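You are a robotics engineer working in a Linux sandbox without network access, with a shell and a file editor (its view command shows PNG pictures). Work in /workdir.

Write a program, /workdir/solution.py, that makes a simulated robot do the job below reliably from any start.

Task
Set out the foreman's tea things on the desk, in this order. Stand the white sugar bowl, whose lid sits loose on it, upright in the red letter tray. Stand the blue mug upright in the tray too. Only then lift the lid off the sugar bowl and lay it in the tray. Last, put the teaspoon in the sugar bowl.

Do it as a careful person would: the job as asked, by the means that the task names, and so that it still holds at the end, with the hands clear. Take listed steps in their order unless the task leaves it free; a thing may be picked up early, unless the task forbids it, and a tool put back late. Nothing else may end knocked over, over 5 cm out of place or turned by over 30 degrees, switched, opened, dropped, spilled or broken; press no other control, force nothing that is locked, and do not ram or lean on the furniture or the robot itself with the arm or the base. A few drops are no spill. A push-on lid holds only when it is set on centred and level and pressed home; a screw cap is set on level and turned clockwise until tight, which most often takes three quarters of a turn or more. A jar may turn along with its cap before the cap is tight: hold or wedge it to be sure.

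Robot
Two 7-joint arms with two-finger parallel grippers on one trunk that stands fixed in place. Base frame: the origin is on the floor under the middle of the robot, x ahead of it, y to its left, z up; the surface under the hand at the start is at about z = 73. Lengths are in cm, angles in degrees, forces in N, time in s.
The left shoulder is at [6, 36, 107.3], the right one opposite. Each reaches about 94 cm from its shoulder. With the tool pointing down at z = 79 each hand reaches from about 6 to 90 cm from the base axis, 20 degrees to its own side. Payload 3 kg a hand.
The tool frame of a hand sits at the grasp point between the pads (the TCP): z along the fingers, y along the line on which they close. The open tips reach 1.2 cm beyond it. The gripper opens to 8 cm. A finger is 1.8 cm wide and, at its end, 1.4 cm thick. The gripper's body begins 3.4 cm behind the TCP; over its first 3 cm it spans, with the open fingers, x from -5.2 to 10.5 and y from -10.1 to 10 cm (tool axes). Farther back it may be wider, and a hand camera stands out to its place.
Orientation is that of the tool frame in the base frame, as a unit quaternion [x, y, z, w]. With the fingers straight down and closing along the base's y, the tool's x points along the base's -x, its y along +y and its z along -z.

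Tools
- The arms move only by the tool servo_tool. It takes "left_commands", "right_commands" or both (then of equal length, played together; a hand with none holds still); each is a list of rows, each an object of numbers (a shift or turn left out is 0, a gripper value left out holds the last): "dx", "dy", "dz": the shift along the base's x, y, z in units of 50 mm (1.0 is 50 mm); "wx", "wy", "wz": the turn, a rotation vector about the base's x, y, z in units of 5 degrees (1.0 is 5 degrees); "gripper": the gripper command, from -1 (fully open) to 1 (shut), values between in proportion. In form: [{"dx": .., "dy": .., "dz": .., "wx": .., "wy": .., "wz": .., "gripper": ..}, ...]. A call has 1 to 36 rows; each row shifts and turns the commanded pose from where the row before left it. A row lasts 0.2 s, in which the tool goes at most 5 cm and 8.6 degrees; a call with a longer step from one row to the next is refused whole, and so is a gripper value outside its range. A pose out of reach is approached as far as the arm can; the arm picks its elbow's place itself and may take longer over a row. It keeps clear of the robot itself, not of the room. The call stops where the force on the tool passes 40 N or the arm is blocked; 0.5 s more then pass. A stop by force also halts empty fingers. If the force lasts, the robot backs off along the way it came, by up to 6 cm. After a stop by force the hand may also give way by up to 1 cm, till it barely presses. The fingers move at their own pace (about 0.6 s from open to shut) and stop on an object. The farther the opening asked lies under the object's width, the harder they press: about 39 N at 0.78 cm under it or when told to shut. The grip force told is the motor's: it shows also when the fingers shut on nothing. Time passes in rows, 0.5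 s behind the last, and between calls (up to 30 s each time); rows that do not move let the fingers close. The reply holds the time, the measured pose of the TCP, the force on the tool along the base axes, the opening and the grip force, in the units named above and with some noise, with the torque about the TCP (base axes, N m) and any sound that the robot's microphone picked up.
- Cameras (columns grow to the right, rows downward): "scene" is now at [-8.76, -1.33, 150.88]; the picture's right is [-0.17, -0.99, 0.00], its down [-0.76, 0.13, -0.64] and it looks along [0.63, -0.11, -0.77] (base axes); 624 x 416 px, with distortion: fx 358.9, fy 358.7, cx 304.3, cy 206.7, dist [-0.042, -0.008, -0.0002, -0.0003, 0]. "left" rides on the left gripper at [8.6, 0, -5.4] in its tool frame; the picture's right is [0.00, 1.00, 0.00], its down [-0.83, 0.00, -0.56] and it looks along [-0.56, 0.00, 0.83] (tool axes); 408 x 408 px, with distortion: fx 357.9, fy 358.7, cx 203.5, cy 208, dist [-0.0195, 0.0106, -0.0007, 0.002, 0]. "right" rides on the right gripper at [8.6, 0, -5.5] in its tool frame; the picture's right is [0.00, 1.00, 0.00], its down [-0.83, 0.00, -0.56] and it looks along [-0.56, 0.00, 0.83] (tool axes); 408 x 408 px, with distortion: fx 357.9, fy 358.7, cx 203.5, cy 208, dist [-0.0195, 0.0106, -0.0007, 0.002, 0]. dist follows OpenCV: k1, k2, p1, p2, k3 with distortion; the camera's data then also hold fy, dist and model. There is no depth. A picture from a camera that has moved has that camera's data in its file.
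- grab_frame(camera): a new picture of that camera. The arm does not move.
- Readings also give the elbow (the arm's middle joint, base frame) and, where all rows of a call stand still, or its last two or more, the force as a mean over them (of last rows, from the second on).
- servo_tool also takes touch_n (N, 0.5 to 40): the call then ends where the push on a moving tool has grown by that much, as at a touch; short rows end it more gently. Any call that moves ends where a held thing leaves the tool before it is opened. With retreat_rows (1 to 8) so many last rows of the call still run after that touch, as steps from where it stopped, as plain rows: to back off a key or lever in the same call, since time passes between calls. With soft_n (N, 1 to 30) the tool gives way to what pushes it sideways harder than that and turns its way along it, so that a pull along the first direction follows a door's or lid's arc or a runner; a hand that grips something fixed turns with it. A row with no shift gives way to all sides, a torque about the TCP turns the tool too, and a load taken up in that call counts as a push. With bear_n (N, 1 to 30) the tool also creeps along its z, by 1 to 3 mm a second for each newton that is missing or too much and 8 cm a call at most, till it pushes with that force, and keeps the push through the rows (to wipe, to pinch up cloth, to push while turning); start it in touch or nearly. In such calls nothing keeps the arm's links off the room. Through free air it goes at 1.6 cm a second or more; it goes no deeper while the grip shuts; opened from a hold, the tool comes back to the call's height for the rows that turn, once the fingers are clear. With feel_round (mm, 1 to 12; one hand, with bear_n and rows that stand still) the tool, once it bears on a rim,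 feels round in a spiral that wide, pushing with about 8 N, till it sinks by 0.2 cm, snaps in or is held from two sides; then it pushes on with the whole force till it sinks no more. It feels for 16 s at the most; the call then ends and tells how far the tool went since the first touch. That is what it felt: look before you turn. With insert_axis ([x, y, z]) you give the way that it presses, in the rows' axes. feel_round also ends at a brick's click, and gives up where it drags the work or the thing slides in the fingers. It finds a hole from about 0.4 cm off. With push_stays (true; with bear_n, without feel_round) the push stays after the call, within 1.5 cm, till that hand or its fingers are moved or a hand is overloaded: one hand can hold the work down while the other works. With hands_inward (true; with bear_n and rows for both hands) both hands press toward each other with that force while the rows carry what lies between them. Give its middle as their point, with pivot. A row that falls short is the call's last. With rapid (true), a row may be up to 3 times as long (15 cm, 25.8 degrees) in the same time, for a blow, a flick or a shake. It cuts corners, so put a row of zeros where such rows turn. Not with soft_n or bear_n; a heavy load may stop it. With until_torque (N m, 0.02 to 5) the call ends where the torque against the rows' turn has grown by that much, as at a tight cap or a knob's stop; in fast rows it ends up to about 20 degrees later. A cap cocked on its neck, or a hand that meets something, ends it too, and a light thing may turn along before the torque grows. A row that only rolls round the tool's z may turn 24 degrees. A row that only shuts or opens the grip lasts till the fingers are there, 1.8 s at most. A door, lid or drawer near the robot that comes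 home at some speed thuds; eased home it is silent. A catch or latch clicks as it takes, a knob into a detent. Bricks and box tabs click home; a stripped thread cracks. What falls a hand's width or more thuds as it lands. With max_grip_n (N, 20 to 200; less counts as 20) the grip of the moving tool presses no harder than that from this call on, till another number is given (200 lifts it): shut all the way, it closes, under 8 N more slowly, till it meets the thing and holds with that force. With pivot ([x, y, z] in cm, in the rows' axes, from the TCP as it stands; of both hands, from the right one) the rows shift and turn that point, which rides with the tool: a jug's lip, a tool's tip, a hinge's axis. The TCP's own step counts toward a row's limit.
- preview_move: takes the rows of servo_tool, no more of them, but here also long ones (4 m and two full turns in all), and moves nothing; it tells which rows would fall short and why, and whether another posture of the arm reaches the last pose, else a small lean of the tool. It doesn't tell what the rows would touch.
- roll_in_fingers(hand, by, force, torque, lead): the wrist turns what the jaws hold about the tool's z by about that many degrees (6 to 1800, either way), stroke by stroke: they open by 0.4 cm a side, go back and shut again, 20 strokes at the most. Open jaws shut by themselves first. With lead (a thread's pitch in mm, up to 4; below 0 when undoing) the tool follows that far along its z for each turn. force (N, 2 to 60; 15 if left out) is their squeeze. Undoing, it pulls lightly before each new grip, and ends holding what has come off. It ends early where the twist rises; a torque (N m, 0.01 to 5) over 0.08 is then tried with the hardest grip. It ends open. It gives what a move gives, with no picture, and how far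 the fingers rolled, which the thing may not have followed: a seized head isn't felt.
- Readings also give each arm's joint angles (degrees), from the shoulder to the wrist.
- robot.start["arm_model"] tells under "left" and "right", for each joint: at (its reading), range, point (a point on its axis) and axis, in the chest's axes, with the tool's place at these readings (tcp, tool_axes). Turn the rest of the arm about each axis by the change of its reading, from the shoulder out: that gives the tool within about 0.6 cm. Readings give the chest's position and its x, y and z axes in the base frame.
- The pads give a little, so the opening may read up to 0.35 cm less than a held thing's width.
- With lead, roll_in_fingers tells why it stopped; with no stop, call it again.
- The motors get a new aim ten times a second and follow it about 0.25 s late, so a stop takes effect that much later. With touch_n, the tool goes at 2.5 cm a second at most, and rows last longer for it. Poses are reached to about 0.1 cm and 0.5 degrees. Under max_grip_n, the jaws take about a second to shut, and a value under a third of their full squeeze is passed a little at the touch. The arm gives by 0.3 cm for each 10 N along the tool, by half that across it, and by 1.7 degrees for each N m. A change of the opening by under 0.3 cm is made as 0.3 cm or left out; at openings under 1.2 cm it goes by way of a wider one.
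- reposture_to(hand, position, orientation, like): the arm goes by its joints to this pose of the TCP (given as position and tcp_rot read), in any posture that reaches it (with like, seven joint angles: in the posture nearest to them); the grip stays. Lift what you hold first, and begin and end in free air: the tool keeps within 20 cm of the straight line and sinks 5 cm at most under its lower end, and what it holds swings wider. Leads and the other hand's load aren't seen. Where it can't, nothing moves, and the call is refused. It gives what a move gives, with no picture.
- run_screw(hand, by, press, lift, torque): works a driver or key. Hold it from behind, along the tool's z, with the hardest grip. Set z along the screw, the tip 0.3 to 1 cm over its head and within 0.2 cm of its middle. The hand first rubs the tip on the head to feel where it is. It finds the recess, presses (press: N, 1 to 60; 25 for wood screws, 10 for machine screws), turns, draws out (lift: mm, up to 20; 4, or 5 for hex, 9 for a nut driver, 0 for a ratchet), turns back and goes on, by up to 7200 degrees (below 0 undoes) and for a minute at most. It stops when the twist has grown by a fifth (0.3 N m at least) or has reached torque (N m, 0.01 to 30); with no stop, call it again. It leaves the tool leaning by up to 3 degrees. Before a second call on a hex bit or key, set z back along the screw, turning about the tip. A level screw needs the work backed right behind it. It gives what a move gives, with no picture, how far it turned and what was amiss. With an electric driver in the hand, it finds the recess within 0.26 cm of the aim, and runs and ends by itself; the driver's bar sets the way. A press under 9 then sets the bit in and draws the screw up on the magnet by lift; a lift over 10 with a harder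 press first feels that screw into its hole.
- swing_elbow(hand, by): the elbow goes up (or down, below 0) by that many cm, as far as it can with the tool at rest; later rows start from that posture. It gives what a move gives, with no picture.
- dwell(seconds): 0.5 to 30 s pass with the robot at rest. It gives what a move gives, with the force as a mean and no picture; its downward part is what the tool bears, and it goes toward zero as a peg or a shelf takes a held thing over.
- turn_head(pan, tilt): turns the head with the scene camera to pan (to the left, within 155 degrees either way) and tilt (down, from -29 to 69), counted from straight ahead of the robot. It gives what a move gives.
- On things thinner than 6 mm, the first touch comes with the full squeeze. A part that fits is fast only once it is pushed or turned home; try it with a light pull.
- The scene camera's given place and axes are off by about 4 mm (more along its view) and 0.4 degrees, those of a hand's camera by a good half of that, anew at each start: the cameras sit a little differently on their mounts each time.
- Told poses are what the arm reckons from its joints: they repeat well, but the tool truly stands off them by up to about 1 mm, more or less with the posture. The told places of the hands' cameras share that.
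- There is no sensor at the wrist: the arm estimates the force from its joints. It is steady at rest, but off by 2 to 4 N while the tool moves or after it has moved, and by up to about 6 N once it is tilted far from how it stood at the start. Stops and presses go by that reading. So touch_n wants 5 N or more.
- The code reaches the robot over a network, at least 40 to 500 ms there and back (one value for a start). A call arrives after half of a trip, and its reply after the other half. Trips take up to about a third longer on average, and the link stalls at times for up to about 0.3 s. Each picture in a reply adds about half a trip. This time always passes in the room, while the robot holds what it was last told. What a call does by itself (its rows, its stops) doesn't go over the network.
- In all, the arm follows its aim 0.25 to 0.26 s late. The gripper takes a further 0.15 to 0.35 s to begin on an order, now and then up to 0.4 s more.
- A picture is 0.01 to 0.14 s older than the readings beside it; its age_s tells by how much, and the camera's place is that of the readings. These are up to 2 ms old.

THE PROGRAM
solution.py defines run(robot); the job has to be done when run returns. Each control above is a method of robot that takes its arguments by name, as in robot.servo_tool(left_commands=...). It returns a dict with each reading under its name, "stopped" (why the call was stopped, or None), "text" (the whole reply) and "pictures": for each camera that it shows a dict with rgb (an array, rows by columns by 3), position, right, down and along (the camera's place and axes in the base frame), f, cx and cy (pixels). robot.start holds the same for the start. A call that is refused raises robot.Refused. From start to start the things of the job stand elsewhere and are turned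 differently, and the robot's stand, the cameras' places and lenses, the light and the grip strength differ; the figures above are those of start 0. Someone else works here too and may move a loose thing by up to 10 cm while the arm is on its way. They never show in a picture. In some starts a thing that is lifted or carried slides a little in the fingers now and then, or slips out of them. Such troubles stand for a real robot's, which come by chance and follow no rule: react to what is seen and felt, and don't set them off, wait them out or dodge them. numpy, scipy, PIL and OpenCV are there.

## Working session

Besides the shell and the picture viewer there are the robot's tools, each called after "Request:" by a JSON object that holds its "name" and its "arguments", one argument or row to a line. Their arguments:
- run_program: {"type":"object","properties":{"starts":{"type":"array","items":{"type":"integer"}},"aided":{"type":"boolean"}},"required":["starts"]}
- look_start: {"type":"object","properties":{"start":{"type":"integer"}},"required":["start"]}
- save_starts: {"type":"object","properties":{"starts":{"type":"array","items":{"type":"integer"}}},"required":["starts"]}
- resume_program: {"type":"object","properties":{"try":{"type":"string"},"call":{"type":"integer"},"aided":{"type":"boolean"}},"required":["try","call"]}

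Start 0 reads:
clock: 0.0
left_position: [59.4, 24.68, 103.87]
left_tcp_rot: [0.001, 1.0, 0.0, 0.0]
left_force: [0.0, 0.0, 0.0]
left_torque: [0.0, 0.0, 0.0]
left_grip_width: 8.01
left_grip_force: 0.2
left_joint angles: [7.3, 1.6, 4.6, 121.6, -0.2, 56.8, 12.0]
left_elbow: [14.9, 34.22, 138.71]
right_position: [54.89, -24.01, 101.46]
right_tcp_rot: [0.001, 1.0, 0.0, 0.0]
right_force: [0.0, 0.0, 0.0]
right_torque: [0.0, 0.0, 0.0]
right_grip_width: 8.01
right_grip_force: 0.0
right_joint angles: [8.8, -3.7, 4.9, 131.7, 0.4, 52.0, 13.5]
right_elbow: [12.01, -34.42, 139.4]
chest position: [-0.01, -0.01, 107.31]
chest axes: [[1.0, -0.0004, 0.0], [0.0004, 1.0, 0.0], [0.0, 0.0, 1.0]]
head pan, tilt: [-9.9, 50.2]
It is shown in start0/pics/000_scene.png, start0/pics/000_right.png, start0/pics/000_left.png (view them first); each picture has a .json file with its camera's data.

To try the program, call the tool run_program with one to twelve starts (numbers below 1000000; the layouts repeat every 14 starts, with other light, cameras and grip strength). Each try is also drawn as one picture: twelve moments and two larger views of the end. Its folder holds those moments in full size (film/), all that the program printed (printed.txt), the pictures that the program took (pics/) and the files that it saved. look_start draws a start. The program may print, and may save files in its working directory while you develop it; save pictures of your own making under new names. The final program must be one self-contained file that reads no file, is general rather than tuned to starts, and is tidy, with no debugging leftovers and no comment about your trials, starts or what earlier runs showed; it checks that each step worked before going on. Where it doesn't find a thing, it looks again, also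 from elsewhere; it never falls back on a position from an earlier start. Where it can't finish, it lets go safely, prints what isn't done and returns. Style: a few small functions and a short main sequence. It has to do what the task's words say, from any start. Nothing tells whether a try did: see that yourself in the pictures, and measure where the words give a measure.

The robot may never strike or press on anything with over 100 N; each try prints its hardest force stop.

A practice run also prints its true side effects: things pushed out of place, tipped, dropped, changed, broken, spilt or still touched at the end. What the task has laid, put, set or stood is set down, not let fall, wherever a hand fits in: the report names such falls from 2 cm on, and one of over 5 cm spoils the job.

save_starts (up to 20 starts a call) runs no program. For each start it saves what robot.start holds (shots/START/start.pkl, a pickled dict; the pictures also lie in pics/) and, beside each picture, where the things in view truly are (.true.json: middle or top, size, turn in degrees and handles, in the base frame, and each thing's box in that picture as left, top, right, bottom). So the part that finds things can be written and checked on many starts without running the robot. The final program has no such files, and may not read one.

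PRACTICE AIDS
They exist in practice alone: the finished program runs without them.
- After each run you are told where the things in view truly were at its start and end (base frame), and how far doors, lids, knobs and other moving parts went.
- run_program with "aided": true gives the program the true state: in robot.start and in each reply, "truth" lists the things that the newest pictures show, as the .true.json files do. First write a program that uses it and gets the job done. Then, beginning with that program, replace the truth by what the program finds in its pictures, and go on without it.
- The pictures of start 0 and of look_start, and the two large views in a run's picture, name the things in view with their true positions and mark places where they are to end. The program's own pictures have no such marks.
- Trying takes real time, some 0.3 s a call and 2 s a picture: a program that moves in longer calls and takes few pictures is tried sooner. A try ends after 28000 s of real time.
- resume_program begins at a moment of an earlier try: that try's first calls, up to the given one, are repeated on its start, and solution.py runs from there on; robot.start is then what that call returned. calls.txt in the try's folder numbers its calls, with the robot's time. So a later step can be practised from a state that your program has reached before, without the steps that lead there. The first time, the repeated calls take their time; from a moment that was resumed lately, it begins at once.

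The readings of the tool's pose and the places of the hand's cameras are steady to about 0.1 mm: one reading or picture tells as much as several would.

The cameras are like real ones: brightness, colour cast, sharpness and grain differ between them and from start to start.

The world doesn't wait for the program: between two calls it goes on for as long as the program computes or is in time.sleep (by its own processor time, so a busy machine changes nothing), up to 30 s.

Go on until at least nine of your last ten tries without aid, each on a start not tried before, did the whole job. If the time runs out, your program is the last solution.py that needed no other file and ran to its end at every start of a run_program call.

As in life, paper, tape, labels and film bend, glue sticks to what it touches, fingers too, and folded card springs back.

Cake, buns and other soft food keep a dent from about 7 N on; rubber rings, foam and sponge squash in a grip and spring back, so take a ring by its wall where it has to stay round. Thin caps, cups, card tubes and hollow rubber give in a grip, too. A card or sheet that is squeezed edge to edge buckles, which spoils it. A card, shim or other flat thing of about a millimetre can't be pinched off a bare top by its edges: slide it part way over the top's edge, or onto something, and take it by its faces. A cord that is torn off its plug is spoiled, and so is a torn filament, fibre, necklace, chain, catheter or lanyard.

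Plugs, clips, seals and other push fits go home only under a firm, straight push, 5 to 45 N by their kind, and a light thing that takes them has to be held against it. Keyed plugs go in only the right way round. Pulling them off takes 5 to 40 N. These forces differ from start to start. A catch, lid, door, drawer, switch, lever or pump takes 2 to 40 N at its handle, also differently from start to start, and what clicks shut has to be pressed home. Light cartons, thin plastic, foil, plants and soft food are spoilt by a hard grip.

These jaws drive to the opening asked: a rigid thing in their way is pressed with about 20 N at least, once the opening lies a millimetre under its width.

```bash
cd /workdir; ls -laR . | head -50; cat start0/pics/*.json; nproc; free -g; python3 -c "import sys,numpy,scipy,cv2,PIL;print(sys.version,numpy.__version__,scipy.__version__,cv2.__version__,PIL.__version__)"
```

```text
.:
total 16
drwxr-xr-x  4 agent agent 4096 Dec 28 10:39 .
drwxr-xr-x 22 root  root  4096 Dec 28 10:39 ..
drwxr-xr-x  2 agent agent 4096 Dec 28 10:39 pics
drwxr-xr-x  3 agent agent 4096 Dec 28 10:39 start0

./pics:
total 8
drwxr-xr-x 2 agent agent 4096 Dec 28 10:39 .
drwxr-xr-x 4 agent agent 4096 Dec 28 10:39 ..

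./start0:
total 12
drwxr-xr-x 3 agent agent 4096 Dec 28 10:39 .
drwxr-xr-x 4 agent agent 4096 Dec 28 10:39 ..
drwxr-xr-x 2 agent agent 4096 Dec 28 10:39 pics

./start0/pics:
total 772
drwxr-xr-x 2 agent agent   4096 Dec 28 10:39 .
drwxr-xr-x 3 agent agent   4096 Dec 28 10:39 ..
-rw-r--r-- 1 agent agent    270 Jan  1  1970 000_left.json
-rw-r--r-- 1 agent agent 210301 Jan  1  1970 000_left.png
-rw-r--r-- 1 agent agent    272 Jan  1  1970 000_right.json
-rw-r--r-- 1 agent agent 194155 Jan  1  1970 000_right.png
-rw-r--r-- 1 agent agent    276 Jan  1  1970 000_scene.json
-rw-r--r-- 1 agent agent 360164 Jan  1  1970 000_scene.png
{"position": [50.88, 24.66, 109.3], "right": [-0.0005, 1.0, 0.0002], "down": [0.8268, 0.0003, 0.5624], "along": [0.5624, 0.0004, -0.8268], "f": 357.9, "cx": 203.5, "cy": 208.0, "fy": 358.7, "dist": [-0.0195, 0.0106, -0.0007, 0.002, 0], "model": "radial", "age_s": 0.044}{"position": [46.37, -24.02, 106.89], "right": [-0.0003, 1.0, 0.0001], "down": [0.8272, 0.0001, 0.5618], "along": [0.5618, 0.0003, -0.8272], "f": 357.9, "cx": 203.5, "cy": 208.0, "fy": 358.7, "dist": [-0.0195, 0.0106, -0.0007, 0.002, 0], "model": "radial", "age_s": 0.054}{"position": [-8.76, -1.33, 150.88], "right": [-0.1723, -0.9851, 0.0], "down": [-0.7571, 0.1324, -0.6398], "along": [0.6302, -0.1102, -0.7686], "f": 358.9, "cx": 304.3, "cy": 206.7, "fy": 358.7, "dist": [-0.042, -0.008, -0.0002, -0.0003, 0], "model": "radial", "age_s": 0.028}2
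               total        used        free      shared  buff/cache   available
Mem:               3           0           3           0           0           3
Swap:              0           0           0
3.13.15 (main, Aug  5 2026, 12:25:43) [GCC 15.3.0] 2.3.5 1.16.1 4.12.0 12.3.0
```

View /workdir/start0/pics/000_scene.png

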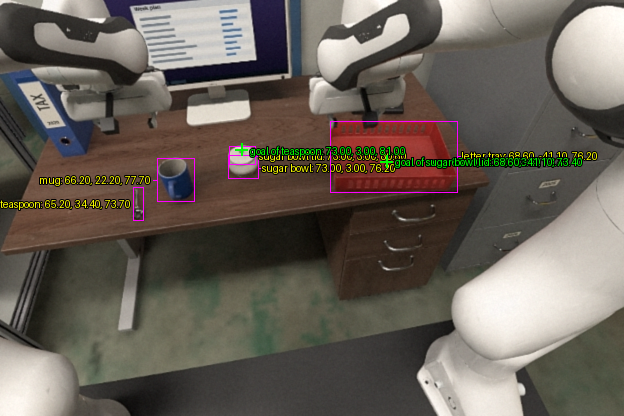

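View /workdir/start0/pics/000_right.png

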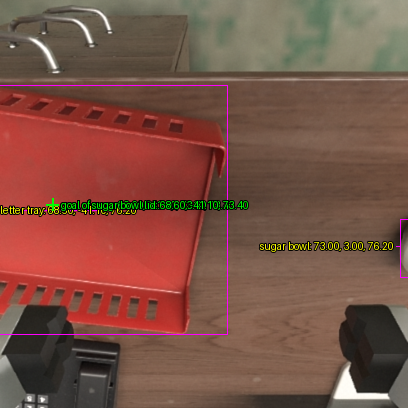

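View /workdir/start0/pics/000_left.png

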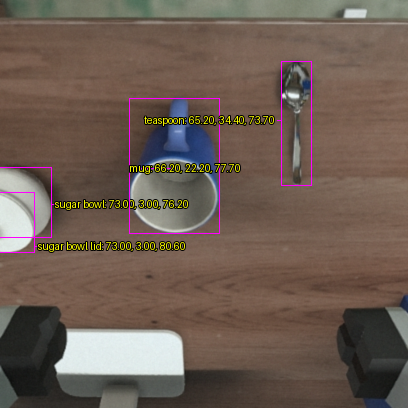

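Request:
{"name": "save_starts", "arguments": {
  "starts": [0,1,2,3,4,5,6,7,8,9,10,11,12,13,14,15,16,17,18,19]
}}

```text
shots/0: start.pkl, pics/000_scene.true.json, pics/000_right.true.json, pics/000_left.true.json
shots/1: start.pkl, pics/000_scene.true.json, pics/000_right.true.json, pics/000_left.true.json
shots/2: start.pkl, pics/000_scene.true.json, pics/000_right.true.json, pics/000_left.true.json
shots/3: start.pkl, pics/000_scene.true.json, pics/000_right.true.json, pics/000_left.true.json
shots/4: start.pkl, pics/000_scene.true.json, pics/000_right.true.json, pics/000_left.true.json
shots/5: start.pkl, pics/000_scene.true.json, pics/000_right.true.json, pics/000_left.true.json
shots/6: start.pkl, pics/000_scene.true.json, pics/000_right.true.json, pics/000_left.true.json
shots/7: start.pkl, pics/000_scene.true.json, pics/000_right.true.json, pics/000_left.true.json
shots/8: start.pkl, pics/000_scene.true.json, pics/000_right.true.json, pics/000_left.true.json
shots/9: start.pkl, pics/000_scene.true.json, pics/000_right.true.json, pics/000_left.true.json
shots/10: start.pkl, pics/000_scene.true.json, pics/000_right.true.json, pics/000_left.true.json
shots/11: start.pkl, pics/000_scene.true.json, pics/000_right.true.json, pics/000_left.true.json
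shots/12: start.pkl, pics/000_scene.true.json, pics/000_right.true.json, pics/000_left.true.json
shots/13: start.pkl, pics/000_scene.true.json, pics/000_right.true.json, pics/000_left.true.json
shots/14: start.pkl, pics/000_scene.true.json, pics/000_right.true.json, pics/000_left.true.json
shots/15: start.pkl, pics/000_scene.true.json, pics/000_right.true.json, pics/000_left.true.json
shots/16: start.pkl, pics/000_scene.true.json, pics/000_right.true.json, pics/000_left.true.json
shots/17: start.pkl, pics/000_scene.true.json, pics/000_right.true.json, pics/000_left.true.json
shots/18: start.pkl, pics/000_scene.true.json, pics/000_right.true.json, pics/000_left.true.json
shots/19: start.pkl, pics/000_scene.true.json, pics/000_right.true.json, pics/000_left.true.json
```

```bash
cd /workdir; ls -R shots/0; cat shots/0/pics/000_scene.true.json; echo; python3 -c "
import pickle,numpy as np
d=pickle.load(open('shots/0/start.pkl','rb'))
for k,v in d.items():
    if k=='pictures':
        for c,p in v.items():
            print(c,{a:(b.shape if hasattr(b,'shape') else b) for a,b in p.items()})
    else: print(k,repr(v))
"
```

```text
shots/0:
pics
start.pkl

shots/0/pics:
000_left.json
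000_left.png
000_left.true.json
000_right.json
000_right.png
000_right.true.json
000_scene.json
000_scene.png
000_scene.true.json
{"time_s": 0.0, "things": [{"name": "sugar bowl", "centre": [73.0, 3.0, 76.2], "size": [8.9, 8.9, 6.5], "yaw": 180.0, "tilt": 0, "foot_top_z": [73.0, 79.5], "box": [228, 155, 258, 178]}, {"name": "card tray", "top": [68.6, -41.1, 73.4], "size": [24.0, 33.0], "yaw": 170.0}, {"name": "mug", "centre": [66.2, 22.2, 77.7], "size": [11.6, 7.8, 9.5], "yaw": 176.0, "tilt": 0, "foot_top_z": [73.0, 82.5], "handles": [[60.9, 22.6, 78.5]], "box": [157, 158, 194, 201]}, {"name": "sugar bowl lid", "centre": [73.0, 3.0, 80.6], "size": [7.8, 7.8, 3.6], "yaw": 180.0, "tilt": 0, "foot_top_z": [78.8, 82.4], "handles": [[73.0, 3.0, 82.0]], "box": [229, 146, 255, 164]}, {"name": "teaspoon", "centre": [65.2, 34.4, 73.7], "size": [14.0, 2.9, 1.4], "yaw": -170.0, "tilt": 0, "foot_top_z": [73.0, 74.4], "handles": [[67.1, 34.7, 73.7]], "box": [133, 187, 143, 220]}, {"name": "letter tray", "centre": [68.6, -41.1, 76.2], "size": [25.5, 34.5, 6.5], "yaw": 170.0, "tilt": 0, "foot_top_z": [73.0, 79.5], "box": [330, 121, 457, 192]}]}
stopped None
text 'clock: 0.0\nleft_position: [59.4, 24.68, 103.87]\nleft_tcp_rot: [0.001, 1.0, 0.0, 0.0]\nleft_force: [0.0, 0.0, 0.0]\nleft_torque: [0.0, 0.0, 0.0]\nleft_grip_width: 8.01\nleft_grip_force: 0.2\nleft_joint angles: [7.3, 1.6, 4.6, 121.6, -0.2, 56.8, 12.0]\nleft_elbow: [14.9, 34.22, 138.71]\nright_position: [54.89, -24.01, 101.46]\nright_tcp_rot: [0.001, 1.0, 0.0, 0.0]\nright_force: [0.0, 0.0, 0.0]\nright_torque: [0.0, 0.0, 0.0]\nright_grip_width: 8.01\nright_grip_force: 0.0\nright_joint angles: [8.8, -3.7, 4.9, 131.7, 0.4, 52.0, 13.5]\nright_elbow: [12.01, -34.42, 139.4]\nchest position: [-0.01, -0.01, 107.31]\nchest axes: [[1.0,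 -0.0004, 0.0], [0.0004, 1.0, 0.0], [0.0, 0.0, 1.0]]\nhead pan, tilt: [-9.9, 50.2]'
clock 0.0
left_position [59.4, 24.68, 103.87]
left_tcp_rot [0.001, 1.0, 0.0, 0.0]
left_force [0.0, 0.0, 0.0]
left_torque [0.0, 0.0, 0.0]
left_grip_width 8.01
left_grip_force 0.2
left_joint angles [7.3, 1.6, 4.6, 121.6, -0.2, 56.8, 12.0]
left_elbow [14.9, 34.22, 138.71]
right_position [54.89, -24.01, 101.46]
right_tcp_rot [0.001, 1.0, 0.0, 0.0]
right_force [0.0, 0.0, 0.0]
right_torque [0.0, 0.0, 0.0]
right_grip_width 8.01
right_grip_force 0.0
right_joint angles [8.8, -3.7, 4.9, 131.7, 0.4, 52.0, 13.5]
right_elbow [12.01, -34.42, 139.4]
chest position [-0.01, -0.01, 107.31]
chest axes [[1.0, -0.0004, 0.0], [0.0004, 1.0, 0.0], [0.0, 0.0, 1.0]]
head pan, tilt [-9.9, 50.2]
scene {'position': (3,), 'right': (3,), 'down': (3,), 'along': (3,), 'f': 358.9, 'cx': 304.3, 'cy': 206.7, 'fy': 358.7, 'dist': (5,), 'model': 'radial', 'age_s': 0.028, 'rgb': (416, 624, 3)}
right {'position': (3,), 'right': (3,), 'down': (3,), 'along': (3,), 'f': 357.9, 'cx': 203.5, 'cy': 208.0, 'fy': 358.7, 'dist': (5,), 'model': 'radial', 'age_s': 0.054, 'rgb': (408, 408, 3)}
left {'position': (3,), 'right': (3,), 'down': (3,), 'along': (3,), 'f': 357.9, 'cx': 203.5, 'cy': 208.0, 'fy': 358.7, 'dist': (5,), 'model': 'radial', 'age_s': 0.044, 'rgb': (408, 408, 3)}
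arm_model {'left': {'at': [7.35, 1.58, 4.64, 121.6, -0.16, 56.79, 12.05], 'range': [[-164.0, 164.0], [-99.0, 99.0], [-164.0, 164.0], [6.0, 174.0], [-164.0, 164.0], [-33.0, 179.0], [-209.0, 119.0]], 'point': [[6.0, 36.0, 0.0], [6.0, 36.0, 0.0], [6.87, 35.89, 31.59], [14.93, 34.17, 31.36], [50.78, 26.53, 17.25], [50.78, 26.53, 17.25], [59.39, 24.69, 6.56]], 'axis': [[0.0, 0.0, -1.0], [0.1279, 0.9918, 0.0], [-0.0274, 0.0035, -0.9996], [0.2077, 0.9782, -0.0022], [-0.8185, 0.1751, 0.5472], [0.2092, 0.9779, 0.0001], [-0.0005, 0.0, 1.0]], 'slides': [False, False, False, False, False, False, False], 'tcp': [59.4, 24.69, -3.44], 'tool_axes': [[-1.0, 0.0005, -0.0005], [0.0005, 1.0, 0.0], [0.0005, 0.0, -1.0]]}, 'right': {'at': [8.82, -3.66, 4.95, 131.7, 0.42, 51.96, 13.53], 'range': [[-164.0, 164.0], [-99.0, 99.0], [-164.0, 164.0], [6.0, 174.0], [-164.0, 164.0], [-33.0, 179.0], [-209.0, 119.0]], 'point': [[6.0, -36.0, 0.0], [6.0, -36.0, 0.0], [4.01, -36.31, 31.54], [12.01, -34.35, 32.06], [46.34, -26.04, 14.88], [46.34, -26.04, 14.88], [54.89, -23.99, 4.18]], 'axis': [[0.0, 0.0, 1.0], [-0.1533, 0.9882, 0.0], [-0.063, -0.0098, 0.998], [-0.2377, 0.9713, -0.0055], [0.7656, 0.1839, -0.6165], [-0.2334, 0.9724, 0.0002], [-0.0003, 0.0001, -1.0]], 'slides': [False, False, False, False, False, False, False], 'tcp': [54.89, -23.99, -5.82], 'tool_axes': [[-1.0, 0.0006, 0.0003], [0.0006, 1.0, 0.0001], [-0.0003, 0.0001, -1.0]]}}
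```

```bash
cd /workdir; mkdir -p dev; cat > dev/mont.py <<'E'
import pickle,numpy as np,cv2,sys
def load(s): return pickle.load(open(f'/workdir/shots/{s}/start.pkl','rb'))
if __name__=='__main__':
    for g in range(0,16,4):
        rows=[]
        for s in range(g,g+4):
            p=load(s)['pictures']
            ims=[p['scene']['rgb']]+[cv2.resize(p[k]['rgb'],(416,416)) for k in ('left','right')]
            im=np.hstack(ims).copy()
            cv2.putText(im,str(s),(5,25),0,1,(255,255,0),2)
            rows.append(im)
        cv2.imwrite(f'/workdir/dev/m{g}.png',np.vstack(rows)[...,::-1])
E
python3 dev/mont.py
```

```text
(no output)
```

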